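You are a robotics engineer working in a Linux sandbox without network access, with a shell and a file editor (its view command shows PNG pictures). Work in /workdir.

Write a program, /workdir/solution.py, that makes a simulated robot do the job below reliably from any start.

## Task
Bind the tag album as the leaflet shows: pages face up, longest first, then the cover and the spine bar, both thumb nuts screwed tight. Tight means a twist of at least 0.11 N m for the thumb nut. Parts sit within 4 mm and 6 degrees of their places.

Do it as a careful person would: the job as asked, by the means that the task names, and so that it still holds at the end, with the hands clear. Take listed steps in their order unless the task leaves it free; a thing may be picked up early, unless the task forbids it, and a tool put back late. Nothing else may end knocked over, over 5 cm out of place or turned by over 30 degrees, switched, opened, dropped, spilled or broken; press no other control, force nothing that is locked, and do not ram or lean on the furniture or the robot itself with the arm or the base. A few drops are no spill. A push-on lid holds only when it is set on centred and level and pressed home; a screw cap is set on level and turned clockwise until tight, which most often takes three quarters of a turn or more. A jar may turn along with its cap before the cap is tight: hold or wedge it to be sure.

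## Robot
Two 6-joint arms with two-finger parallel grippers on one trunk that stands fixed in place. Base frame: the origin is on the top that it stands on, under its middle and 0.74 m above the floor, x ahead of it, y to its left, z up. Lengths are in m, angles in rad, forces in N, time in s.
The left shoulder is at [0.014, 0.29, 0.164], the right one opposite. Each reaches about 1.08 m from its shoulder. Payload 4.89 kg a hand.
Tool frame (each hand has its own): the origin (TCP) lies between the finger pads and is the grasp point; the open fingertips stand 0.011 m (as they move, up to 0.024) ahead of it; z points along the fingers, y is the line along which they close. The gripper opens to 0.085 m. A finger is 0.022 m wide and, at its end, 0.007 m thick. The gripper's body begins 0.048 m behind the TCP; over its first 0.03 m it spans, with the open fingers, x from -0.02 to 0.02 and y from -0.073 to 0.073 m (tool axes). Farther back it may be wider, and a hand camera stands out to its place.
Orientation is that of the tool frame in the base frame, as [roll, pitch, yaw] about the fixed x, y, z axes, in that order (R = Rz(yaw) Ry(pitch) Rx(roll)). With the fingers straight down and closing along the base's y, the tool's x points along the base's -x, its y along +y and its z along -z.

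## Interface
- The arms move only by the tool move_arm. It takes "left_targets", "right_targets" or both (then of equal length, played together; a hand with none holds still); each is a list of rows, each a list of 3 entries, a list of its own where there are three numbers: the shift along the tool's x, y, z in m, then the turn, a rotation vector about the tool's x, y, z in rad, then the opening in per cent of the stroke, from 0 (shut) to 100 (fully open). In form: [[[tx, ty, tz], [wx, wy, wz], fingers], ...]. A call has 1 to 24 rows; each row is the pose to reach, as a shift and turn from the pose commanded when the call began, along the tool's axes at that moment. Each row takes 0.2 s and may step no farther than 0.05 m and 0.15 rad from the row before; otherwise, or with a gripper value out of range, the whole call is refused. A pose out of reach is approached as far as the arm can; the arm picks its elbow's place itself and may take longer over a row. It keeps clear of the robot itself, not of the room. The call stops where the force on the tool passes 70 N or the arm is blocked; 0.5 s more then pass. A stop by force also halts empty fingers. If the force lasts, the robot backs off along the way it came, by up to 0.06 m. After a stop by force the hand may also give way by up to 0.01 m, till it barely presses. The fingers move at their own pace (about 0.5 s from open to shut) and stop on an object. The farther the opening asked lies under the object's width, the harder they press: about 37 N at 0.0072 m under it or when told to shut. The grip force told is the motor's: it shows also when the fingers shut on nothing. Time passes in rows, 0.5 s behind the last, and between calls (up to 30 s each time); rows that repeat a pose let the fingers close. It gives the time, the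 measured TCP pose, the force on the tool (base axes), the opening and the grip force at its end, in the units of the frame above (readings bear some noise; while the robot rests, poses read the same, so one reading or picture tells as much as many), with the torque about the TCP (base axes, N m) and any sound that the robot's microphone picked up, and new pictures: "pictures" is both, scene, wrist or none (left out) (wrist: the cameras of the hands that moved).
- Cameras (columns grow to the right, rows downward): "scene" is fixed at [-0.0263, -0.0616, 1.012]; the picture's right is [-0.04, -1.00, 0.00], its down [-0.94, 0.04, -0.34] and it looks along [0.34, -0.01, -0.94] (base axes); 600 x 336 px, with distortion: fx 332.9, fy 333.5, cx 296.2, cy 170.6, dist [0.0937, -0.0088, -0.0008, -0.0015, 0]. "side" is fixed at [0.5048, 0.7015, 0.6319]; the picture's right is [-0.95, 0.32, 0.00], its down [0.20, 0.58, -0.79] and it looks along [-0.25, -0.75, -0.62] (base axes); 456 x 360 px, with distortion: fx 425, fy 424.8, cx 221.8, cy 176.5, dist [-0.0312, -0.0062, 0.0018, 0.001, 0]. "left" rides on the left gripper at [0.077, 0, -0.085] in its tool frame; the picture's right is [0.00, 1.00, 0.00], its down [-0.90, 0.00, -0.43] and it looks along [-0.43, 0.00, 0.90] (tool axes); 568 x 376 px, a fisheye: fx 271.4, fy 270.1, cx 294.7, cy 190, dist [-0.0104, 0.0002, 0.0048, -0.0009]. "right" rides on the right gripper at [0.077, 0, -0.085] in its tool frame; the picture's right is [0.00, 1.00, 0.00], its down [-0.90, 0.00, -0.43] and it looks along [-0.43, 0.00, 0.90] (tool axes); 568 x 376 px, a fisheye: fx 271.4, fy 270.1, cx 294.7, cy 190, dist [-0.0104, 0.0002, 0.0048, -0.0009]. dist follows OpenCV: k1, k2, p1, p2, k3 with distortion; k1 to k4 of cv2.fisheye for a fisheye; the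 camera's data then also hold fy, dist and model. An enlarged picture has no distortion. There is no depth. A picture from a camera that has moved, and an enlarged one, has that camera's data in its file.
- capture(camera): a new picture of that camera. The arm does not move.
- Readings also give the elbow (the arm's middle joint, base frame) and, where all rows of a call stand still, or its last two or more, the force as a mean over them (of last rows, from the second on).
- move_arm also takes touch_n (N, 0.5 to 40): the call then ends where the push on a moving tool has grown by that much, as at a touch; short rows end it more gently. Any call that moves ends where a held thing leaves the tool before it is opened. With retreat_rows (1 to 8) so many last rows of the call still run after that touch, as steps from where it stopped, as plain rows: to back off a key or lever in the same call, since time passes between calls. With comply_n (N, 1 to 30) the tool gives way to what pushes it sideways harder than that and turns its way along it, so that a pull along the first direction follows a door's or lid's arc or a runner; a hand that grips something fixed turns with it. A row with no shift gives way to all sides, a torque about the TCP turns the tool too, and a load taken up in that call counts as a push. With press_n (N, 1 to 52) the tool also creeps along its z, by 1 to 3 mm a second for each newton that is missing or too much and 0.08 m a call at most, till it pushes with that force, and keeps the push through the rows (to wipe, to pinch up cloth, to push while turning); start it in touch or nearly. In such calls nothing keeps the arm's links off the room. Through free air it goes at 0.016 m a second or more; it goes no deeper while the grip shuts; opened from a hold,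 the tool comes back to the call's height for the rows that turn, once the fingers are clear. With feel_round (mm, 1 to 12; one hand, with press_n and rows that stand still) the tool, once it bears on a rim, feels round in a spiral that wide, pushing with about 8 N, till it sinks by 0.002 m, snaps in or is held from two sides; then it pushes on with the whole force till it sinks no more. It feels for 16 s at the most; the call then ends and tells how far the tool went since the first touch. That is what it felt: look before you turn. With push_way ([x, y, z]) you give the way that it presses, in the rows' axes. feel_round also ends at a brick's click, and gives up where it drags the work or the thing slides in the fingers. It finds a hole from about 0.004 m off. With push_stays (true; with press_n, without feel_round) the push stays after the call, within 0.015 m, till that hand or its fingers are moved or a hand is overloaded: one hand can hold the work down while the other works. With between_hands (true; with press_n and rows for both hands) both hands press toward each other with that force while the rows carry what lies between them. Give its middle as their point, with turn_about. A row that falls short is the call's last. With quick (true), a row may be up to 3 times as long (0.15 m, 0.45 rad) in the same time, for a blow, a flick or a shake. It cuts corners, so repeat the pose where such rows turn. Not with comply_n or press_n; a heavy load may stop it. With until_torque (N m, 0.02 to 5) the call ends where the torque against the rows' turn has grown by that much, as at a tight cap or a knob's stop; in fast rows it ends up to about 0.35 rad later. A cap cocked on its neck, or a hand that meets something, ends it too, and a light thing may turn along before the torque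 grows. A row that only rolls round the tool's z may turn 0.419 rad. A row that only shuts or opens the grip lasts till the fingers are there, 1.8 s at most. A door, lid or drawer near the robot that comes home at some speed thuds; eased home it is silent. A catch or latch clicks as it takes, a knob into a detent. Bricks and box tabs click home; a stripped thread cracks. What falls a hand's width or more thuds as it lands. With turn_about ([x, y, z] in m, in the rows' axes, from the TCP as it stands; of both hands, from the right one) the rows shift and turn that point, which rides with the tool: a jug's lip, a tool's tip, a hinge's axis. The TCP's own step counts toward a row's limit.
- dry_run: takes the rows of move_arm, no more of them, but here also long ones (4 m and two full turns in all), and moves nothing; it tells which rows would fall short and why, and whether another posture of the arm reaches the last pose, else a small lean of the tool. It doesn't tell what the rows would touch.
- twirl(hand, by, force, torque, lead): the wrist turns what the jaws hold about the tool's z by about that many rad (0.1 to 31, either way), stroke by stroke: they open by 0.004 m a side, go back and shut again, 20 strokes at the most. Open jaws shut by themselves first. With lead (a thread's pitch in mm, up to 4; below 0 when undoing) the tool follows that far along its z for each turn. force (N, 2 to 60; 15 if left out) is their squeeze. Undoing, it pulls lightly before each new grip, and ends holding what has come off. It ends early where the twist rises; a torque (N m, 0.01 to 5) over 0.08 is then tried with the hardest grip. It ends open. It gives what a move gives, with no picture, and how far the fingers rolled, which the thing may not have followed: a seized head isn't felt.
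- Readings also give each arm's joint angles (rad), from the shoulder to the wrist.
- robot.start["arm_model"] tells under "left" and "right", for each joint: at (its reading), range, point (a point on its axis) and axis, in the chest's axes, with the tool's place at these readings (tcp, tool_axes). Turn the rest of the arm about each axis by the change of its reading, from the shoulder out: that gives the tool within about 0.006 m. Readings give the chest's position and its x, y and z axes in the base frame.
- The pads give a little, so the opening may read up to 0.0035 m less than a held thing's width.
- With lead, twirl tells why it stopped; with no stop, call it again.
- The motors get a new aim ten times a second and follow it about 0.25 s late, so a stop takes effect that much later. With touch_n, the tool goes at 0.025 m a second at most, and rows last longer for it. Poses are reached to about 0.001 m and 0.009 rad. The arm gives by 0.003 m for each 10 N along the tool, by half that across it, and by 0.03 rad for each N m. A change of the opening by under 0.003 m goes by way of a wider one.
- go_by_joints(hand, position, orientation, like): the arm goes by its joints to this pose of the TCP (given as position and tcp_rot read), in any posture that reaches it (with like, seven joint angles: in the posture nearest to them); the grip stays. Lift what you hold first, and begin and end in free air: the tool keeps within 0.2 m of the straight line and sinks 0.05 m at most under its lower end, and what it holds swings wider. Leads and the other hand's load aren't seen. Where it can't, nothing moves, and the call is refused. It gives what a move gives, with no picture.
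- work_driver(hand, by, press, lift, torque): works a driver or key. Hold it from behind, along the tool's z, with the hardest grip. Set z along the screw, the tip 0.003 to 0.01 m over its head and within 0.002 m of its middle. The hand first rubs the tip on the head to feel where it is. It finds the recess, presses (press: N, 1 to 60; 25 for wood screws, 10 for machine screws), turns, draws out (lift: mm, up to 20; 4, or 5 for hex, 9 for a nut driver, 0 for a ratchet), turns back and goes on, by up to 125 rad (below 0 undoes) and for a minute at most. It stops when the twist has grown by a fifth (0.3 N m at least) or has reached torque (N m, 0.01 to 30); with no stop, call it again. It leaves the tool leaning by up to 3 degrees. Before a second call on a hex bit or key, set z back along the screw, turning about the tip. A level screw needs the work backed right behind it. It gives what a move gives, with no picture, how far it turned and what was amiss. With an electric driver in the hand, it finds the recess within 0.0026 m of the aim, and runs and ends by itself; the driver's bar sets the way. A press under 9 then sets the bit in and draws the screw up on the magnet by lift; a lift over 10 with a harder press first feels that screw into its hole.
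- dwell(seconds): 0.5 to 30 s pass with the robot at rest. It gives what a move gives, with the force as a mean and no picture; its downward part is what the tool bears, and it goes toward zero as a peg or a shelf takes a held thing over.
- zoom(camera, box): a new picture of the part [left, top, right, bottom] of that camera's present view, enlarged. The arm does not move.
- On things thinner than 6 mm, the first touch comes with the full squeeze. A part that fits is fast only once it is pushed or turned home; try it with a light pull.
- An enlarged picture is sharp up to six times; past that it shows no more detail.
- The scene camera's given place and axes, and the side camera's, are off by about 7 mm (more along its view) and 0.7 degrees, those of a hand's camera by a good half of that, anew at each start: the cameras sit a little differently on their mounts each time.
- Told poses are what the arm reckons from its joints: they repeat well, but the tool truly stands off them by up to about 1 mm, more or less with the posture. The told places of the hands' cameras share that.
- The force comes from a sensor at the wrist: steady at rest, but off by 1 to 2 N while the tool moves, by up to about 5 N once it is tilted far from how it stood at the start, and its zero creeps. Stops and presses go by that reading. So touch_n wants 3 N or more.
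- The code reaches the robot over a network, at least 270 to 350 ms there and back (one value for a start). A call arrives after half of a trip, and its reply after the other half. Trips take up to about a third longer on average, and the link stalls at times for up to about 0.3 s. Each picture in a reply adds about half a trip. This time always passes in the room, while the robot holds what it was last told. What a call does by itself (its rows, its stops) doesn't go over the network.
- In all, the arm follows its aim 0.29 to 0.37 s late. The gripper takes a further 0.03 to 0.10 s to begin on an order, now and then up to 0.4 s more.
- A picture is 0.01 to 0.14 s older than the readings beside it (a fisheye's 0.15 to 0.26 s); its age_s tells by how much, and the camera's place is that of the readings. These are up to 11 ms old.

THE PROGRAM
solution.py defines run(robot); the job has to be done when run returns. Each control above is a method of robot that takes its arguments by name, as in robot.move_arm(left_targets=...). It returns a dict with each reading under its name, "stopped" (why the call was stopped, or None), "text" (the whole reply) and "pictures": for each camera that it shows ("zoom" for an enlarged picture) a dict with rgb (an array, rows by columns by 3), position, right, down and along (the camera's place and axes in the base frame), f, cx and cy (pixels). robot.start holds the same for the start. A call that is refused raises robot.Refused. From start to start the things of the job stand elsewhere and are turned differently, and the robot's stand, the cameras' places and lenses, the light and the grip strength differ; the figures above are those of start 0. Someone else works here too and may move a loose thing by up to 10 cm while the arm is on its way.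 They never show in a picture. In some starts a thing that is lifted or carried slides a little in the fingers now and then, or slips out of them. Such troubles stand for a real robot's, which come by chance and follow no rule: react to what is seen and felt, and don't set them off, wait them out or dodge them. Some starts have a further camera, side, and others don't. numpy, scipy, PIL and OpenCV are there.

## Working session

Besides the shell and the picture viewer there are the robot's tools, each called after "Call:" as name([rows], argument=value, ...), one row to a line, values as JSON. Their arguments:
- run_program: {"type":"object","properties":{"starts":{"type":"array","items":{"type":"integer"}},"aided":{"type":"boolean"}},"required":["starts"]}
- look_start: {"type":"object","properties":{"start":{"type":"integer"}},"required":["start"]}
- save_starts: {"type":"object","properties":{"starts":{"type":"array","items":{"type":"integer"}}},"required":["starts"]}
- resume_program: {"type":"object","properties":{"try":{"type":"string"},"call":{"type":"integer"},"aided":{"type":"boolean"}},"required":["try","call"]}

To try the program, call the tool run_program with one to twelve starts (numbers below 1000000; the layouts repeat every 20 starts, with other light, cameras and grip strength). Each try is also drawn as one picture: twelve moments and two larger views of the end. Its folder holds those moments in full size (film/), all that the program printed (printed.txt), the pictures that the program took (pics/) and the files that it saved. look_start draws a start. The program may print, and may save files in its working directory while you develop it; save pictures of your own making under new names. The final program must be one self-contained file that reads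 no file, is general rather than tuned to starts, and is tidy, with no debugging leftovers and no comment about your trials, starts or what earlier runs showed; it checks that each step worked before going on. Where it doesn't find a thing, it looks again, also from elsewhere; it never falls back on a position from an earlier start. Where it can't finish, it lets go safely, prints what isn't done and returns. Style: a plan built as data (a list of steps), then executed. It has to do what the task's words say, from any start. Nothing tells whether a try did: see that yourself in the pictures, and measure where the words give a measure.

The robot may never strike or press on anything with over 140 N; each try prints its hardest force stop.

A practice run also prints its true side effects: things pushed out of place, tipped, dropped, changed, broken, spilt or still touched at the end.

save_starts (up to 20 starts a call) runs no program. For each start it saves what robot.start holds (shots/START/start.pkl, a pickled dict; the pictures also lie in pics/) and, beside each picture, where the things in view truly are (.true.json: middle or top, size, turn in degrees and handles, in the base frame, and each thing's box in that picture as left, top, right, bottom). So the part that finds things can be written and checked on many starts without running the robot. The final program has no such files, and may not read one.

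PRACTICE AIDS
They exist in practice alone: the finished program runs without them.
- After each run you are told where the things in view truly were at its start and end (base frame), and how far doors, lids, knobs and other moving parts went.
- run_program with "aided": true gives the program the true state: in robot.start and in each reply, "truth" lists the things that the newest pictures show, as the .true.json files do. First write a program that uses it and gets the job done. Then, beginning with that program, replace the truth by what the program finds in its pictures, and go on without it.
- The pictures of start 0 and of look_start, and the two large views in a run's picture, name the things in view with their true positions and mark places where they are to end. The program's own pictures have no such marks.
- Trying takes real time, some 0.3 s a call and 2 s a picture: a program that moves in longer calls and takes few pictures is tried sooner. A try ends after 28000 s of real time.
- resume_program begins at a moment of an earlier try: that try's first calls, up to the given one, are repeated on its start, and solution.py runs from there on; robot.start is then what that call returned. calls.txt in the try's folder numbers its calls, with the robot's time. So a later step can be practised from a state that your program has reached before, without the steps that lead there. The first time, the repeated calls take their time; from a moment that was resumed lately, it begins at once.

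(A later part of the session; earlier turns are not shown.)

```bash
cd /workdir && cat dev/p2b_parts.py
```

```text
# ---------------------------------------------------------------- the parts

WIDTH, THICKNESS = 0.056, 0.004       # of the pages, the cover and the bar
POSTS = (-0.018, 0.018)               # to either side of the album's middle line
POST_HEIGHT = 0.040
BACK_LENGTH, LIP = 0.170, 0.012       # LIP: from the holes to the spine end
LABELS = {"page": (-0.0821, -0.0219, 0.0402), "cover": (-0.0801, -0.0199, 0.0302)}     # from, to, width
NUT_RADIUS, NUT_HEIGHT = 0.009, 0.014
LOWEST, HIGHEST = -0.02, 0.10         # where a part at rest may seem to be
FREE = (0.02, 0.02, 0.02, 0.3, 0.3, 0.3)
FLAT = (0.02, 0.02, 0.02, 0.002, 0.002, 0.3)
SHIFTED = (0.02, 0.02, 0.02, 0.01, 0.01, 0.02)
ROUND = (0.01, 0.01, 0.01, 0.4, 0.4, 0.001)
TURNED_OVER = Pose(-THICKNESS * UP, turn([np.pi, 0, 0]))


def face_points(low, high, z):
    return np.array([[x, y, z] for x in np.linspace(low, high, int((high - low) / 0.005) + 2)
                     for y in np.linspace(-WIDTH / 2, WIDTH / 2, 13)])


@dataclass(eq=False)
class Plate:
    """A page, the cover or the bar. Its origin is on top between the holes; x points to the spine end."""
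    kind: str
    length: float
    lip: float = LIP
    colour: np.ndarray = None
    pose: Pose = None
    home: Pose = None

    def __str__(self):
        return f"the {self.length / MM:.0f} mm page" if self.kind == "page" else f"the {self.kind}"

    def corners(self, z=0.0):
        return rectangle(self.lip - self.length, self.lip, WIDTH, z)

    @property
    def centre(self):
        return np.array([self.lip - self.length / 2, 0, -THICKNESS / 2])

    @property
    def bulk(self):
        return face_points(self.lip - self.length, self.lip, -THICKNESS / 2)

    @property
    def supports(self):
        """Points on the two ribs that it lies on at first."""
        if self.kind == "bar":
            ribs = [[x, y] for x in (-0.006, 0, 0.006) for y in (-0.012, -0.006, 0.006, 0.012)]
        else:
            ribs = [[self.centre[0] + end * (self.length / 2 - inset), y] for end in (-1, 1)
                    for inset in (0.022, 0.030) for y in np.linspace(-0.02, 0.02, 9)]
        return self.home.at([[x, y, -THICKNESS] for x, y in ribs])

    def covers(self, point):
        x, y, _ = self.pose.inverse().at(point) - self.centre
        return abs(x) < self.length / 2 and abs(y) < WIDTH / 2

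    @property
    def edges(self):
        if self.kind not in LABELS:       # the bar's sides mirror what is near: only its top shows plainly
            return np.concatenate([drawn(self.corners())] + [drawn(circle(0.0033, 0, y)) for y in POSTS])
        body = solid(self.corners(-THICKNESS), self.corners())
        holes = [solid(circle(0.003, -THICKNESS, y)[::-1], circle(0.003, 0, y)[::-1]) for y in POSTS]
        label = drawn(rectangle(*LABELS[self.kind], 0.45 * MM))
        return np.concatenate([body[body[:, 0, 0] > self.lip - self.length + 3 * MM], label, *holes])

    def colour_in(self, view, pose):
        """The tint between the holes and along the margins."""
        points = [[x, y, 0] for x in np.linspace(-0.018, 0.008, 9) for y in (-0.008, 0, 0.008)]
        points += [[x, y, 0] for x in np.linspace(-0.08, -0.02, 9) for y in (-0.024, 0.024)]
        points = pose.at(points)[None]
        tints = tint(view.sample(view.smooth, points))[view.shows(points)]
        return np.median(tints, axis=0) if len(tints) else np.full(3, np.inf)

    def length_in(self, view, pose):
        """How far it is to the first clear edge behind the label, or None if that does not show."""
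        lengths = np.arange(0.097, BACK_LENGTH + 0.02, 0.1 * MM)
        z = -THICKNESS if pose.inverse().at(view.camera.p)[0] < self.lip - self.length else 0
        points = pose.at([[[self.lip - length, y, z] for y in np.linspace(-0.02, 0.02, 11)] for length in lengths])
        strength = np.linalg.norm([np.median(view.sample(slope, points), axis=1) for slope in view.slopes], axis=(0, 2))
        first = int(np.argmax((strength > 2 * view.faint) & (np.gradient(strength) > 0)))
        end = first + int(np.argmax(strength[first:first + 40]))
        return float(lengths[end]) if end and view.shows(points[end]).all() else None


def post_edges(posts, bare):
    """The top stretch of these posts, in the axes of the back: its origin is between their feet."""
    edges = []
    for y in posts:
        tip = circle(1.5 * MM, POST_HEIGHT, y)
        shaft = solid(circle(2.5 * MM, POST_HEIGHT - bare, y), circle(2.5 * MM, POST_HEIGHT - MM, y), tip)
        edges += [shaft[shaft[:, 0, 2] > POST_HEIGHT - bare + 0.1 * MM], drawn(tip)]
    return np.concatenate(edges)


BACK_CORNERS = rectangle(LIP - BACK_LENGTH, LIP, WIDTH, 0.0)
BACK_EDGES = np.concatenate([drawn(BACK_CORNERS), post_edges(POSTS, POST_HEIGHT)])
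BAR_HOLES = np.concatenate([drawn(circle(0.00315, 0, y, 32)) for y in POSTS])
NUT_TOP = circle(0.0059, NUT_HEIGHT / 2)
NUT_RINGS = [circle(NUT_RADIUS, -NUT_HEIGHT / 2), circle(NUT_RADIUS, NUT_HEIGHT / 2 - 0.0025), NUT_TOP]
NUT_EDGES = np.concatenate([solid(*NUT_RINGS), drawn(NUT_TOP), drawn(circle(0.003, -NUT_HEIGHT / 2), -UP)])


@dataclass(eq=False)
class Nut:
    """A thumb nut. Its origin is its middle; z points from its hole to its closed top."""
    pose: Pose
    bulk = np.concatenate(NUT_RINGS)


# ---------------------------------------------------------------- finding the parts

def rectangle_poses(view, corners):
    """The poses, face to the camera, in which a rectangle would look like one of the view's quads."""
    poses = []
    middle = corners.mean(axis=0)
    for quad in view.quads:
        flat = (quad - view.middle) / view.focal
        if cv2.contourArea(flat.astype(np.float32), oriented=True) > 0:
            flat = flat[::-1]
        for first in range(4):
            _, turns, shifts, errors = cv2.solvePnPGeneric(
                corners - middle, np.roll(flat, first, axis=0), np.eye(3), None, flags=cv2.SOLVEPNP_IPPE)
            for spin, shift, error in zip(turns, shifts, errors.ravel()):
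                if error * shift[2, 0] < 1.5 * MM:
                    pose = view.camera @ Pose(shift.ravel(), turn(spin.ravel())) @ level(-middle, 0)
                    if LOWEST < pose.at(middle)[2] < HIGHEST:
                        poses.append(pose)
    return poses


def clusters(items, place, distance):
    """Groups the items whose places lie close together."""
    groups = []
    for item in items:
        for group in groups:
            if np.linalg.norm(place(group[0]) - place(item)) < distance:
                group.append(item)
                break
        else:
            groups.append([item])
    return groups


def merged(points, distance):
    return [np.median(group, axis=0) for group in clusters(points, np.array, distance)]


def labelled_plates(view):
    """The pages and the cover that lie face up and show whole, with their lengths and colours."""
    stubs = {kind: Plate(kind, BACK_LENGTH).edges for kind in LABELS}
    stubs = {kind: edges[edges[:, 0, 0] > -0.085] for kind, edges in stubs.items()}
    guesses = [(kind, pose) for kind, label in LABELS.items()
               for pose in rectangle_poses(view, rectangle(*label, 0)) if pose.tilt < 0.5]
    plates = []
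    for group in clusters(guesses, lambda guess: view.project(guess[1].at([-0.051, 0, 0])), 20):
        matches = {kind: best_fit(edges, [view], [pose for own, pose in group if own == kind], 2 * MM, FREE, tries=3)
                   for kind, edges in stubs.items()}
        kind = max(matches, key=lambda name: matches[name].support)
        pose = matches[kind].pose
        if matches[kind].support > 0.78 and view.shows(pose.at(stubs[kind][:, 0])).all():
            plate = Plate(kind, 0.12, pose=pose)
            plate.colour = plate.colour_in(view, pose)
            plate.length = plate.length_in(view, pose)
            if plate.length:
                plates.append(plate)
    return plates


def find_plate(plate, view, guesses=()):
    """The plate's pose in a view, at one of the guesses or else anywhere; None if it does not show."""
    edges = plate.edges

    def plausible(pose):
        if abs(unit(view.camera.p - pose.at(plate.centre)) @ pose.R[:, 2]) < 0.3:
            return False
        return plate.colour is None or np.linalg.norm(plate.colour_in(view, pose) - plate.colour) < 0.25

    outlines = rectangle_poses(view, plate.corners())
    candidates = outlines + list(guesses)
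    if plate.kind in LABELS:
        candidates += [pose @ TURNED_OVER for pose in outlines]
        candidates += rectangle_poses(view, rectangle(*LABELS[plate.kind], 0))
    match = best_fit(edges, [view], list(filter(plausible, candidates)), 2 * MM, FREE, tries=10)
    if not match.pose or view.shows(match.pose.at(edges[:, 0])).mean() < 0.6 or not plausible(match.pose):
        return None
    foreseen = any(np.linalg.norm(guess.p - match.pose.p) < 0.01 for guess in guesses)
    return match.pose if match.support > (0.72 if foreseen or plate.kind in LABELS else 0.8) else None


def find_back(views):
    """The bare back's pose, from a pair of brass patches as far apart as its posts; else None."""
    guesses = []
    for view in views:
        spots = merged([view.on_plane(ray, 0.034) for ray, thin, _ in view.brass if thin < 0.05], 4 * MM)
        guesses += [level((one + other) / 2 - UP * POST_HEIGHT / 2, heading_of(np.cross(one - other, UP)))
                    for one in spots for other in spots if abs(np.linalg.norm(one - other) - np.ptp(POSTS)) < 3 * MM]
    guesses = [guess.nudged([0, 0, 0, 0, 0, spin]) for guess in guesses for spin in (-0.04, 0, 0.04)]
    match = best_fit(BACK_EDGES, views, guesses, 3 * MM, FLAT)
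    return match.pose if match.support > 0.45 else None


def nut_spots(view, but=()):
    """Where golden patches of a nut's size and shape lie, but for those of the nuts at these points."""
    spots = []
    for ray, thin, long in view.brass:
        distance = 0.019 / np.sqrt(thin * long + 1e-9)
        z = view.camera.p[2] + distance * ray[2]
        known = any(np.linalg.norm(np.cross(point - view.camera.p, ray)) < 0.011 for point in but)
        if long < 1.6 * thin and LOWEST - 0.2 * distance < z < HIGHEST and not known:
            spots.append(view.on_plane(ray, np.clip(z, NUT_HEIGHT / 2, 0.055)))
    return merged(spots, 0.025)


def fit_nut(views, guesses, reach):
    """The pose of a nut near one of the guesses, or None."""
    match = best_fit(NUT_EDGES, views, guesses, reach, ROUND, tries=len(guesses))
    if match.support < 0.68:
        return None
    red, _, blue = views[-1].sample(views[-1].smooth, match.pose.at(0.85 * Nut.bulk)[None])[0].T
    return match.pose if np.percentile((blue + 6) / (red + 6), 30) < 0.5 else None


def find_nut(view, spot):
    """The pose of a nut that stands, leans, lies or is upside down at this spot, or None."""
    axes = [UP, -UP] + [turn(way(heading) * tilt) @ UP for tilt, count in ((0.6, 6), (np.pi / 2, 12), (2.5, 6))
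                        for heading in np.arange(count) * 2 * np.pi / count]
    return fit_nut([view], [Pose(spot, swing(UP, axis)) for axis in axes], 2 * MM)


def camera_error(views, poses, keys):
    """How a camera truly sits, from one still thing's fitted poses in several views; and the misfit."""
    seen = [view.project(pose.at(keys)) for view, pose in zip(views, poses)]

    def misfit(values):
        error, points = ORIGIN.nudged(values[:6]), poses[0].nudged(values[6:]).at(keys)
        gaps = [(view.project(points, view.told @ error) - pixels).ravel() / view.focal[0] * 0.17
                for view, pixels in zip(views, seen)]
        return np.r_[np.concatenate(gaps) / (0.3 * MM), values[:3] / 0.006, values[3:6] / 0.01]

    result = least_squares(misfit, np.zeros(12), x_scale=MM)
    return ORIGIN.nudged(result.x[:6]), 0.3 * MM * float(np.sqrt(np.mean(result.fun[:-6] ** 2)))
```

```bash
cd /workdir && cat dev/p3_hand.py
```

```text
# ---------------------------------------------------------------- the arms

STROKE = 0.085
SHOULDER_HEIGHT, UPPER_ARM, FOREARM = 0.164, 0.425, 0.392
WRIST_ASIDE, WRIST_AHEAD = 0.133, 0.100     # from the forearm's end to the wrist
HAND_LENGTH = 0.242                         # from the wrist to the TCP
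ROLL_MARGIN = 0.3                           # kept off the ends of the last joint's range
ELBOW_ROOM = 0.045                          # an elbow that stands out farther beside its base may meet a wall
EASY_REACH = (0.39, 0.84)                   # the distances from its base at which an arm works freely
TRANSIT = 0.095                             # a TCP height at which fingers and load clear the album


class Trouble(Exception):
    """A step did not work out."""


class Hand:
    """One arm with its gripper and camera. `aim` follows the pose that is commanded."""

    def __init__(self, robot, name, readings):
        self.robot, self.name, self.readings = robot, name, readings
        self.side = 1 if name == "left" else -1
        self.base = np.array(robot.start["arm_model"][name]["point"][0][:2])
        self.aim = self.pose
        self.opening = min(self.width, STROKE)
        self.holding = 0.0            # the width of what it holds
        self.misses = []              # places that it could not get to
        self.camera_error = ORIGIN
        self.lens = None
        self.back_height = None       # as this arm reckons it

    # readings

    def reading(self, key):
        return np.array(self.readings[f"{self.name}_{key}"], float)

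    @property
    def pose(self):
        return Pose(self.reading("position"), Rotation.from_euler("xyz", self.reading("tcp_rot")).as_matrix())

    @property
    def width(self):
        return float(self.reading("width"))

    def call(self, control, **arguments):
        try:
            reply = getattr(self.robot, control)(**arguments)
        except self.robot.Refused as refusal:
            raise Trouble(f"{control} was refused: {refusal}") from None
        self.readings.update(reply)
        return reply

    # posture

    def wrist(self, pose):
        return pose.backed_off(HAND_LENGTH).p - np.r_[self.base, SHOULDER_HEIGHT]

    def plane(self, pose):
        """The heading of the upper arm and the forearm."""
        wrist = self.wrist(pose)
        return heading_of(wrist) + self.side * np.arcsin(min(1, WRIST_ASIDE / np.linalg.norm(wrist[:2])))

    def roll(self, pose):
        """The tool's heading against the arm's, counted within the last joint's range."""
        return (heading_of(swing(pose.R[:, 2], -UP) @ pose.R[:, 0]) - self.plane(pose)) % (2 * np.pi)

    def elbow_out(self, pose):
        """How far the elbow stands out sideways beyond the arm's base."""
        ahead, wrist = way(self.plane(pose)), self.wrist(pose)
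        pitch = np.arctan2(pose.R[:, 2] @ ahead, -pose.R[2, 2])
        out, up = wrist @ ahead - WRIST_AHEAD * np.cos(pitch), wrist[2] - WRIST_AHEAD * np.sin(pitch)
        span = np.hypot(out, up)
        bend = np.arccos(np.clip((UPPER_ARM ** 2 + span ** 2 - FOREARM ** 2) / (2 * UPPER_ARM * span), -1, 1))
        return self.side * ahead[1] * UPPER_ARM * np.cos(np.arctan2(up, out) + bend)

    def suits(self, pose):
        return ROLL_MARGIN < self.roll(pose) < 2 * np.pi - ROLL_MARGIN and self.elbow_out(pose) < ELBOW_ROOM

    def strain(self, point):
        """Zero where the arm works freely; it grows with the distance from there and with each miss."""
        radius = np.linalg.norm(point[:2] - self.base)
        misses = sum(np.linalg.norm((point - miss)[:2]) < 0.05 for miss in self.misses)
        return max(EASY_REACH[0] - radius, radius - EASY_REACH[1], 0) + misses

    # paths

    def arc(self, start, end, step):
        """Poses round the arm's base from start to end, rolling the way that the wrist can."""
        ends = []
        for pose in (start, end):
            out = pose.p[:2] - self.base
            ends.append(np.r_[np.linalg.norm(out), heading_of(out), pose.p[2], self.plane(pose) + self.roll(pose),
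                              rotvec(swing(-UP, pose.R[:, 2]))])
        span = ends[1] - ends[0]
        length = np.linalg.norm([span[0], span[1] * max(ends[0][0], ends[1][0]), span[2]])
        count = int(max(length / step, (abs(span[3]) + np.linalg.norm(span[4:])) / 0.14)) + 1
        poses = []
        for share in np.linspace(0, 1, count + 1)[1:]:
            radius, bearing, z, heading, *lean = ends[0] + share * span
            poses.append(Pose(np.r_[self.base, z] + radius * way(bearing), turn(lean) @ fingers_down(heading)))
        return poses

    def route(self, end):
        """The way to a pose: a point straight up, an arc, and the pose, straight down from its end."""
        near = np.linalg.norm((end.p - self.aim.p)[:2]) < 0.02 and np.linalg.norm(rotvec(self.aim.R.T @ end.R)) < 0.2
        start, over = (pose if near else pose.at_height(max(pose.p[2], TRANSIT)) for pose in (self.aim, end))
        return [start, *self.arc(start, over, 0.03 if self.holding else 0.04), end]

    def rows(self, poses):
        back = self.aim.inverse()
        fingers = float(np.clip(100 * self.opening / STROKE, 0, 100))
        return [[rel.p.tolist(), rotvec(rel.R).tolist(), fingers] for rel in (back @ pose for pose in poses)]

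    def reaches(self, path):
        """Whether the arm can follow these poses."""
        if not self.suits(path[-1]) or max(self.elbow_out(pose) for pose in path[1:]) > ELBOW_ROOM:
            return False
        samples = [path[0], *path[-3:0:-(len(path) // 12 + 1)][::-1], *path[-2:]]
        return "fall short" not in self.robot.dry_run(**{f"{self.name}_targets": self.rows(samples)})["text"]

    # motion

    def play(self, poses, **options):
        """Runs through the poses and tells why the arm stopped early, if it did."""
        for first in range(0, len(poses), 24):
            batch = poses[first:first + 24]
            went = np.linalg.norm(batch[-1].p - self.aim.p) > 2 * MM
            targets = {f"{self.name}_targets": self.rows(batch)}
            stopped = self.call("move_arm", **targets, pictures="none", **options)["stopped"]
            off = batch[-1].inverse() @ self.pose
            if stopped or np.linalg.norm(off.p) > 2.5 * MM:
                self.aim = self.pose
            else:
                self.aim = batch[-1].nudged(0.25 * went * np.r_[off.p, rotvec(off.R)])
            if self.width < self.holding - 2.5 * MM:
                self.holding = 0.0
                raise Trouble("the part slipped out of the fingers")
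            if stopped:
                return stopped
        return None

    def line(self, end, step=0.03, rest=0, **options):
        poses = between(self.aim, end, step)
        return self.play(poses + poses[-1:] * rest, **options)

    def arrived(self, end, stopped):
        if stopped or np.linalg.norm(self.pose.p - end.p) > 4 * MM:
            self.misses.append(end.p)
            raise Trouble(f"the {self.name} hand did not get to {end.p.round(3)}: {stopped or 'out of reach'}")

    def move(self, end, **options):
        self.arrived(end, self.line(end, **options))

    def rise(self, z=TRANSIT):
        if self.pose.p[2] < z - 2 * MM:
            self.move(self.aim.at_height(z))

    def travel(self, end):
        """Goes up, over and down to a pose, and comes to rest there."""
        start, *arc, _ = self.route(end)
        if start.p[2] > self.aim.p[2] + 2 * MM:
            self.move(start)
            _, *arc, _ = self.route(end)
        self.arrived(arc[-1], self.play(arc + arc[-1:]))
        if arc[-1].p[2] > end.p[2] + MM:
            self.move(end, rest=1)

    def set_fingers(self, opening):
        self.opening = opening
        self.play([self.aim] * 3)

    def stand_by(self):
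        """Goes to a place over its own side of the bench."""
        self.travel(Pose(np.array([0.40, 0.2 * self.side, 0.3]), fingers_down(np.pi)))

    def park(self):
        """Goes up so high that the other arm can work beneath it."""
        self.stand_by()
        self.travel(Pose(np.array([0.45, 0.2 * self.side, 0.55]), fingers_down(np.pi)))

    def twirl(self, angle, torque, pitch):
        """Screws in what stands between the fingers, until the twist rises to that torque at the latest."""
        self.call("twirl", hand=self.name, by=angle, force=15, torque=torque, lead=pitch / MM)
        self.aim, self.opening = self.pose, self.width

    def wrench(self, enough):
        """Turns what stands between the fingers clockwise with the hardest grip; gives the twist that it bore.

        The twist swings as the flats of a nut pass the pads, so the second highest reading counts.
        """
        opening = self.opening
        self.play(self.arc(self.aim, Pose(self.aim.p, fingers_down(self.plane(self.aim) + 2.0)), 0.03))
        zero = np.mean([self.call("dwell", seconds=0.5)[f"{self.name}_torque"][2] for _ in range(2)])
        self.set_fingers(0)
        twists = [0.0, 0.0]
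        for _ in range(7):
            self.play([self.aim.nudged([0, 0, 0, 0, 0, 0.2])])
            twists = sorted(twists + [self.reading("torque")[2] - zero])
            if twists[-2] > enough:
                break
        self.set_fingers(opening)
        return twists[-2]

    # camera

    def look(self, points, margin):
        """An enlarged picture of these points and of a margin round them."""
        if not self.lens:
            whole = View(self.call("capture", camera=self.name)["pictures"][self.name], ORIGIN, self.pose, self.width)
            self.lens = whole, self.pose.inverse() @ whole.told
        whole, mount = self.lens
        corners = np.array([[x, y, 0] for x in (-margin, margin) for y in (-margin, margin)])
        region = (np.reshape(points, (-1, 1, 3)) + corners).reshape(-1, 3)
        pixels = whole.project(region, self.pose @ mount @ self.camera_error)
        size = np.array(whole.rgb.shape[1::-1])
        low = np.clip(pixels.min(axis=0), 0, size - 40)
        high = np.clip(pixels.max(axis=0), low + 40, size)
        reply = self.call("zoom", camera=self.name, box=[int(v) for v in np.r_[low, high]])
        return View(reply["pictures"]["zoom"], self.camera_error, self.pose, self.width)
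```

```bash
cd /workdir && cat dev/p4_bench.py
```

```text
# ---------------------------------------------------------------- looking, gripping and carrying

SWEEPS = [[(0.32, y, 0.20) for y in (-0.20, -0.03, 0.14, 0.31)],      # where the TCP stands for a search
          [(0.28, y, 0.23) for y in (0.36, 0.22, 0.08, -0.06)] + [(0.40, y, 0.22) for y in (0.05, -0.12, -0.30)]]
MID_BENCH = np.array([0.36, 0.03, 0.02])
GLANCES = (0, 0.4, -0.4, 0.8, -0.8)     # how the hand is turned for another look at a thing
LEAST_LEAN, MOST_LEAN = -0.43, 0.70     # beyond these the camera or the wrist comes too near the bench
CARRY_FLOOR = 0.032                     # a load passes over the loose parts at this height
PLAY = 0.010                            # by how much the open fingers stand wider than a part

# The foot of the robot's mast, and the near rim of the board in the axes of the back.
MAST = np.concatenate([[[x, y, 0.1] for x in np.linspace(-0.1, 0.08, 23) for y in np.linspace(-0.032, 0.032, 9)],
                       circle(0.055, 0.045, sides=48), circle(0.025, 0.14), circle(0.02, 0.2)])
BOARD_RIM = np.array([[x, y, -0.006] for x in np.arange(-0.47, 0.33, 0.005) for y in (0.130, 0.122, 0.114)])


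def struck(pose, opening, points):
    """Which points the hand would meet on its way along the fingers to this pose."""
    half = opening / 2
    boxes = [(-0.012, 0.012, half - MM, half + 0.009, tip_depth(opening) - 0.004),      # fingers
             (-0.020, 0.020, half, half + 0.030, -0.015),                               # knuckles
             (-0.040, 0.040, 0, 0.073, -0.045),                                         # body
             (0.040, 0.110, 0, 0.035, -0.055)]                                          # camera
    x, y, z = pose.inverse().at(points).T
    return np.any([(x > x0) & (x < x1) & (abs(y) >= y0) & (abs(y) < y1) & (z < front)
                   for x0, x1, y0, y1, front in boxes], axis=0)


class Bench:
    """What is known of the things on the bench, and the means to look at them and to move them."""

    def __init__(self, robot):
        readings = dict(robot.start)
        self.hand, self.other = (Hand(robot, name, readings) for name in ("right", "left"))
        self.back = None
        self.plates = []          # in the order in which they are bound
        self.stacked = 0
        self.nuts = []            # loose ones, where they were last seen
        self.capped = set()       # the posts that bear a nut
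        self.far_limit = 0.56     # the leaflet and a shelf stand behind the parts
        self.load = self.held = None
        self.doubts = 0           # looks that showed nothing
        self.fumbles = 0          # grips that failed

    # room

    def fixtures(self):
        """Points on what stands tall."""
        slope = [[self.far_limit + z / 2, y, z] for y in np.arange(-0.5, 0.5, 0.02) for z in np.arange(0, 0.2, 0.02)]
        return np.concatenate([slope, MAST])

    def obstacles(self, but):
        """Points on all that the hand should keep off."""
        points = [self.fixtures()]
        if self.back:
            points += [self.back.at(BOARD_RIM), self.back.at(face_points(LIP - BACK_LENGTH, LIP, 0))]
            points += [self.back.at(circle(NUT_RADIUS if y in self.capped else 0.003, z, y, 12))
                       for y in POSTS for z in np.arange(0, POST_HEIGHT + 0.006, 0.004)]
        points += [plate.supports for plate in self.plates]
        points += [thing.pose.at(thing.bulk) for thing in self.plates + self.nuts if thing is not but]
        return np.concatenate(points)

    def choose(self, options, opening, but=None, skip=0):
        """Of (cost, poses) options, the poses of the cheapest that is clear and in reach, or None."""
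        hand, obstacles, fixtures = self.hand, self.obstacles(but), self.fixtures()
        options = [(cost + 10 * struck(poses[-1], opening, obstacles).any(), poses) for cost, poses in options
                   if hand.suits(poses[-1]) and not struck(poses[-1], opening, fixtures).any()]
        ranked = [poses for _, poses in sorted(options, key=lambda option: option[0])][:50]
        skip %= max(len(ranked), 1)
        for poses in ranked[skip:] + ranked[:skip]:
            path = hand.route(poses[0]) + poses[1:]
            hits = np.array([struck(pose, opening, fixtures) for pose in path])
            if not np.any(hits & ~hits[0]) and hand.reaches(path):
                return poses
        return None

    def out_of_reach(self, point, what):
        self.hand.misses.append(point)
        return Trouble(f"{what} is out of the {self.hand.name} hand's reach")

    def roll_cost(self, pose):
        """Grows with the wrist's roll between this pose and the one over the album."""
        return 0.05 * abs(self.hand.roll(pose) - self.hand.roll(self.over_album()))

    def over_album(self, spin=0.0):
        spot = self.back @ level([0, 0, 0], spin)
        return Pose(spot.at([-0.055, 0, 0]), fingers_down(spot.heading)).at_height(TRANSIT)

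    def change_hands(self):
        self.hand.park()
        self.hand, self.other = self.other, self.hand
        self.hand.stand_by()
        if self.hand.back_height:
            self.back = self.back.at_height(self.hand.back_height)
            self.view_album()

    def use_hand_at(self, point, goal=None):
        """Changes hands if the other one is better placed to work there, and then at the goal."""
        def strain(hand):
            return hand.strain(point) + (0 if goal is None else 0.3 * hand.strain(goal))

        if strain(self.other) < strain(self.hand) - 0.015:
            self.change_hands()

    # looking

    @property
    def glance(self):
        return GLANCES[self.doubts % len(GLANCES)]

    def view_of(self, points, margin, heading, z=TRANSIT):
        """Goes over these points, with the camera as near that heading as may be, and looks."""
        middle = np.mean(points, axis=0)
        options = []
        for aside in (0, 0.05, 0.1):
            for spin in np.arange(-5, 7) * np.pi / 6:
                side = heading + self.glance + spin
                pose = Pose(middle - aside * way(side), fingers_down(side)).at_height(z)
                options.append((abs(spin) + 30 * aside, [pose]))
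        poses = self.choose(options, STROKE)
        if not poses:
            raise self.out_of_reach(middle, f"a view of {middle.round(2)}")
        self.hand.opening = STROKE
        self.hand.travel(poses[0])
        return self.hand.look(points, margin)

    def view_round(self, point):
        return self.view_of([point], 0.14, np.pi / 2, z=0.17)

    def sweep(self, stations):
        """Views that together cover the bench."""
        for x, y, z in stations:
            axes = fingers_down(np.pi / 2)
            poses = self.choose([(shift, [Pose(np.array([x + shift, y, z]), axes)]) for shift in (0, 0.04, 0.08)], STROKE)
            if poses:
                self.hand.opening = STROKE
                self.hand.travel(poses[0])
                yield self.hand.look([[x - 0.29, y - 0.1, 0.01], [x + 0.22, y + 0.16, 0.01]], 0)

    def search(self, point):
        """Ever more views: first round a point, then of the whole bench, then from other places."""
        yield self.view_round(point)
        for stations in SWEEPS:
            yield from self.sweep(stations)

    def view_album(self):
        """Looks at the spine end and follows the posts, for the back has some play in its brackets."""
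        self.hand.opening = max(self.hand.opening, 0.065)
        self.hand.travel(self.over_album(self.glance))
        view = self.hand.look(self.back.at([[0, 0, POST_HEIGHT], [-0.085, 0, THICKNESS * self.stacked]]), 0.035)
        self.follow_posts(view)
        return view

    def follow_posts(self, view):
        """Fits the back to the tips of its bare posts; tells whether they show."""
        bare = [y for y in POSTS if y not in self.capped]
        if not bare:
            return False
        guesses = [self.back @ level([x * MM, y * MM, 0], 0) for x in (-1.5, 0, 1.5) for y in (-1.5, 0, 1.5)]
        slack = (0.005, 0.005, 0.0001, 0.001, 0.001, 0.03 if len(bare) > 1 else 0.001)
        match = best_fit(post_edges(bare, 0.007), [view], guesses, 0.8 * MM, slack, tries=9)
        if match.support > 0.6:
            self.back = level(match.pose.p, match.pose.heading)
        return match.support > 0.6

    def locate_album(self):
        """Makes sure of the album's place; if it has been shifted, finds it by its uppermost sheet."""
        view = self.view_album()
        if self.follow_posts(view):
            return
        top = self.plates[min(self.stacked, len(self.plates) - 1) - 1] if self.stacked else None
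        for view in chain([view], self.search(self.back.p)):
            pose = find_plate(top, view, [top.pose]) if top else find_back([view])
            if pose and pose.tilt < 0.1:
                self.back = level(pose.p, pose.heading).at_height(self.back.p[2])
                for index, plate in enumerate(self.plates[:self.stacked]):
                    plate.pose = self.seat(index)
                self.view_album()
                return

    def seat(self, index):
        return self.back @ level((index + 1) * THICKNESS * UP, 0)

    def close_look(self, plate):
        """The plate's pose as seen from over the place where it should be, or None."""
        if np.linalg.norm((plate.pose.p - self.back.p)[:2]) < 0.005:
            view, seat = self.view_album(), self.seat(self.stacked)
            return find_plate(plate, view, [plate.pose] + [seat.shifted(z * UP) for z in (0, 0.003, 0.006)])
        middle, heading = plate.pose.at(plate.centre), plate.pose.heading
        self.use_hand_at(middle)
        if plate.kind == "bar":
            heading = min(heading, heading + np.pi, key=lambda side: self.roll_cost(Pose(middle, fingers_down(side))))
        return find_plate(plate, self.view_of(plate.pose.at(plate.corners()), 0.025, heading), [plate.pose])

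    def locate_plate(self, plate):
        """Measures a plate from close by, after a search if it is not where it was."""
        for _ in range(3):
            expected = plate.pose.at(plate.centre)
            pose = self.close_look(plate)
            if pose and np.linalg.norm((pose.at(plate.centre) - expected)[:2]) < 0.04:
                plate.pose = pose
                return
            if not pose:
                self.doubts += 1
                pose = next(filter(None, (find_plate(plate, view) for view in self.search(expected))), None)
            if not pose:
                break
            plate.pose = pose
        raise Trouble(f"{plate} is not to be found")

    def loose_spots(self, view):
        """Where the view seems to show nuts that are not on a post."""
        on_posts = [self.back.at([0, y, POST_HEIGHT]) for y in self.capped]
        return [spot for spot in nut_spots(view, on_posts) if spot[0] < self.far_limit + 0.03]

    def note_nuts(self, spots):
        """Lists the places of loose nuts, those that were seen most often first."""
        groups = sorted(clusters(spots, np.array, 0.025), key=len, reverse=True)
        self.nuts = [Nut(level(np.median(group, axis=0), 0)) for group in groups]

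    def nut_places(self):
        """Places to look for a nut: where one was seen, round that, and then all over the bench."""
        while self.nuts:
            last = self.nuts.pop(0).pose.p
            yield last
            yield from self.loose_spots(self.view_round(last))
        for stations in SWEEPS:
            self.note_nuts([spot for view in self.sweep(stations) for spot in self.loose_spots(view)])
            while self.nuts:
                yield self.nuts.pop(0).pose.p

    def locate_nut(self, goal):
        """Finds a loose nut and puts it first in the list; gives the view that shows it."""
        for place in self.nut_places():
            self.use_hand_at(place, goal)
            spots = self.loose_spots(self.view_of([place], 0.06, self.back.heading))
            for spot in sorted(spots, key=lambda spot: np.linalg.norm(spot - place))[:3]:
                view = self.hand.look([spot], 0.018)
                pose = find_nut(view, spot)
                if pose:
                    self.nuts = [Nut(pose)] + [nut for nut in self.nuts if np.linalg.norm(nut.pose.p - pose.p) > 0.02]
                    return view
        self.doubts += 1
        raise Trouble("no loose nut is to be found")

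    # handling

    def grip(self, thing, grasp, width):
        """Feels its way down to the grasp, shuts the fingers and checks that they hold that width."""
        hand = self.hand
        self.fumbles += 1
        hand.opening = width + PLAY
        hand.move(grasp.backed_off(0.02), step=0.015)
        if hand.line(grasp, step=0.004, touch_n=4):
            if (grasp.inverse() @ hand.pose).p[2] < -5.5 * MM:
                raise Trouble("something is in the fingers' way")
            hand.line(hand.aim.backed_off(tip_depth(width) - tip_depth(width + PLAY) + 0.5 * MM))
        hand.set_fingers(width - 0.0065)
        if abs(hand.width - width) > 0.0035:
            raise Trouble("the fingers have not caught the part")
        hand.holding = hand.width
        self.load, self.held, self.fumbles = thing, hand.pose.inverse() @ thing.pose, 0

    def let_go(self):
        hand = self.hand
        self.load.pose = hand.pose @ self.held
        self.load, hand.holding = None, 0.0
        hand.set_fingers(min(hand.width + PLAY, STROKE))

    def carry(self, *stations):
        """Takes the load through these places, low over the bench and higher only near the album."""
        hand = self.hand
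        tips = [[x, y * (hand.width / 2 + 0.008), tip_depth(hand.width)] for x in (-0.011, 0.011) for y in (-1, 1)]
        bulk = np.concatenate([self.held.at(self.load.bulk), tips])
        top = self.back.p[2] + POST_HEIGHT + (0.012 if self.capped else 0.005)

        def at_safe_height(pose):
            points = pose.at(bulk)
            beyond = abs(self.back.inverse().at(points) - BACK_CORNERS.mean(axis=0))[:, :2] - [BACK_LENGTH / 2, WIDTH / 2]
            gap = np.linalg.norm(np.maximum(beyond, 0), axis=1).min()
            return pose.shifted((np.interp(gap, [0.025, 0.065], [top, CARRY_FLOOR]) - points[:, 2].min()) * UP)

        lifted = hand.aim.backed_off(0.015)
        path = [lifted.at_height(max(lifted.p[2], at_safe_height(lifted).p[2]))]
        hand.move(path[0], step=0.015)
        for station in stations:
            path += [at_safe_height(pose) for pose in hand.arc(path[-1], station.at_height(path[-1].p[2]), 0.025)]
        rows = [pose for one, other in zip(path, path[1:]) for pose in between(one, other, 0.03)]
        hand.arrived(path[-1], hand.play(rows + rows[-1:]))

    def set_down(self, options, opening):
        """Carries the load to the best of these tool poses, lowers it there until it touches and lets go."""
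        poses = self.choose([(cost, [tool.at_height(TRANSIT), tool]) for cost, tool in options], opening, self.load)
        if not poses:
            raise Trouble("there is no place in reach to put the part down")
        self.carry(poses[-1])
        self.hand.line(poses[-1].shifted(-0.012 * UP), step=0.004, touch_n=3)
        self.let_go()
        self.hand.move(self.hand.aim.backed_off(0.03))

    def put_plate_back(self):
        """Lays the plate in hand on the ribs that it came from."""
        plate = self.load
        face = self.held @ TURNED_OVER if self.held.R[2, 2] > 0 else self.held
        tools = [plate.home @ spin @ face.inverse() for spin in (ORIGIN, level([2 * plate.centre[0], 0, 0], np.pi))]
        tools = [pose for tool in tools for pose in (tool, Pose(tool.p, fingers_down(tool.heading)))]
        self.set_down([(rank, tool) for rank, tool in enumerate(tools) if tool.tilt > np.pi - 0.45], WIDTH + PLAY)

    def stand_nut_up(self):
        """Sets the nut in hand down where both hands can get at it, as upright as a lean of the hand allows."""
        axis = self.held.R[:, 2]
        lean = np.clip(np.arctan2(axis[0], -axis[2]), LEAST_LEAN, MOST_LEAN)
        options = []
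        for plate in self.plates[:-1]:
            spot = plate.home.at(plate.centre - [0, 0, 0.004])
            crowded = any(np.linalg.norm(other.pose.p - spot) < 0.05 for other in self.nuts[1:])
            cost = 5 * crowded + 30 * (self.hand.strain(spot) + self.other.strain(spot)) + abs(spot[0] - MID_BENCH[0]) * 10
            for heading in plate.home.heading + np.arange(4) * np.pi / 2:
                axes = fingers_down(heading, lean)
                tool = Pose(spot - axes @ self.held.p, axes)
                options.append((cost + np.linalg.norm(spot - self.load.pose.p) + self.roll_cost(tool), tool))
        self.set_down(options, 2 * NUT_RADIUS + PLAY)
```

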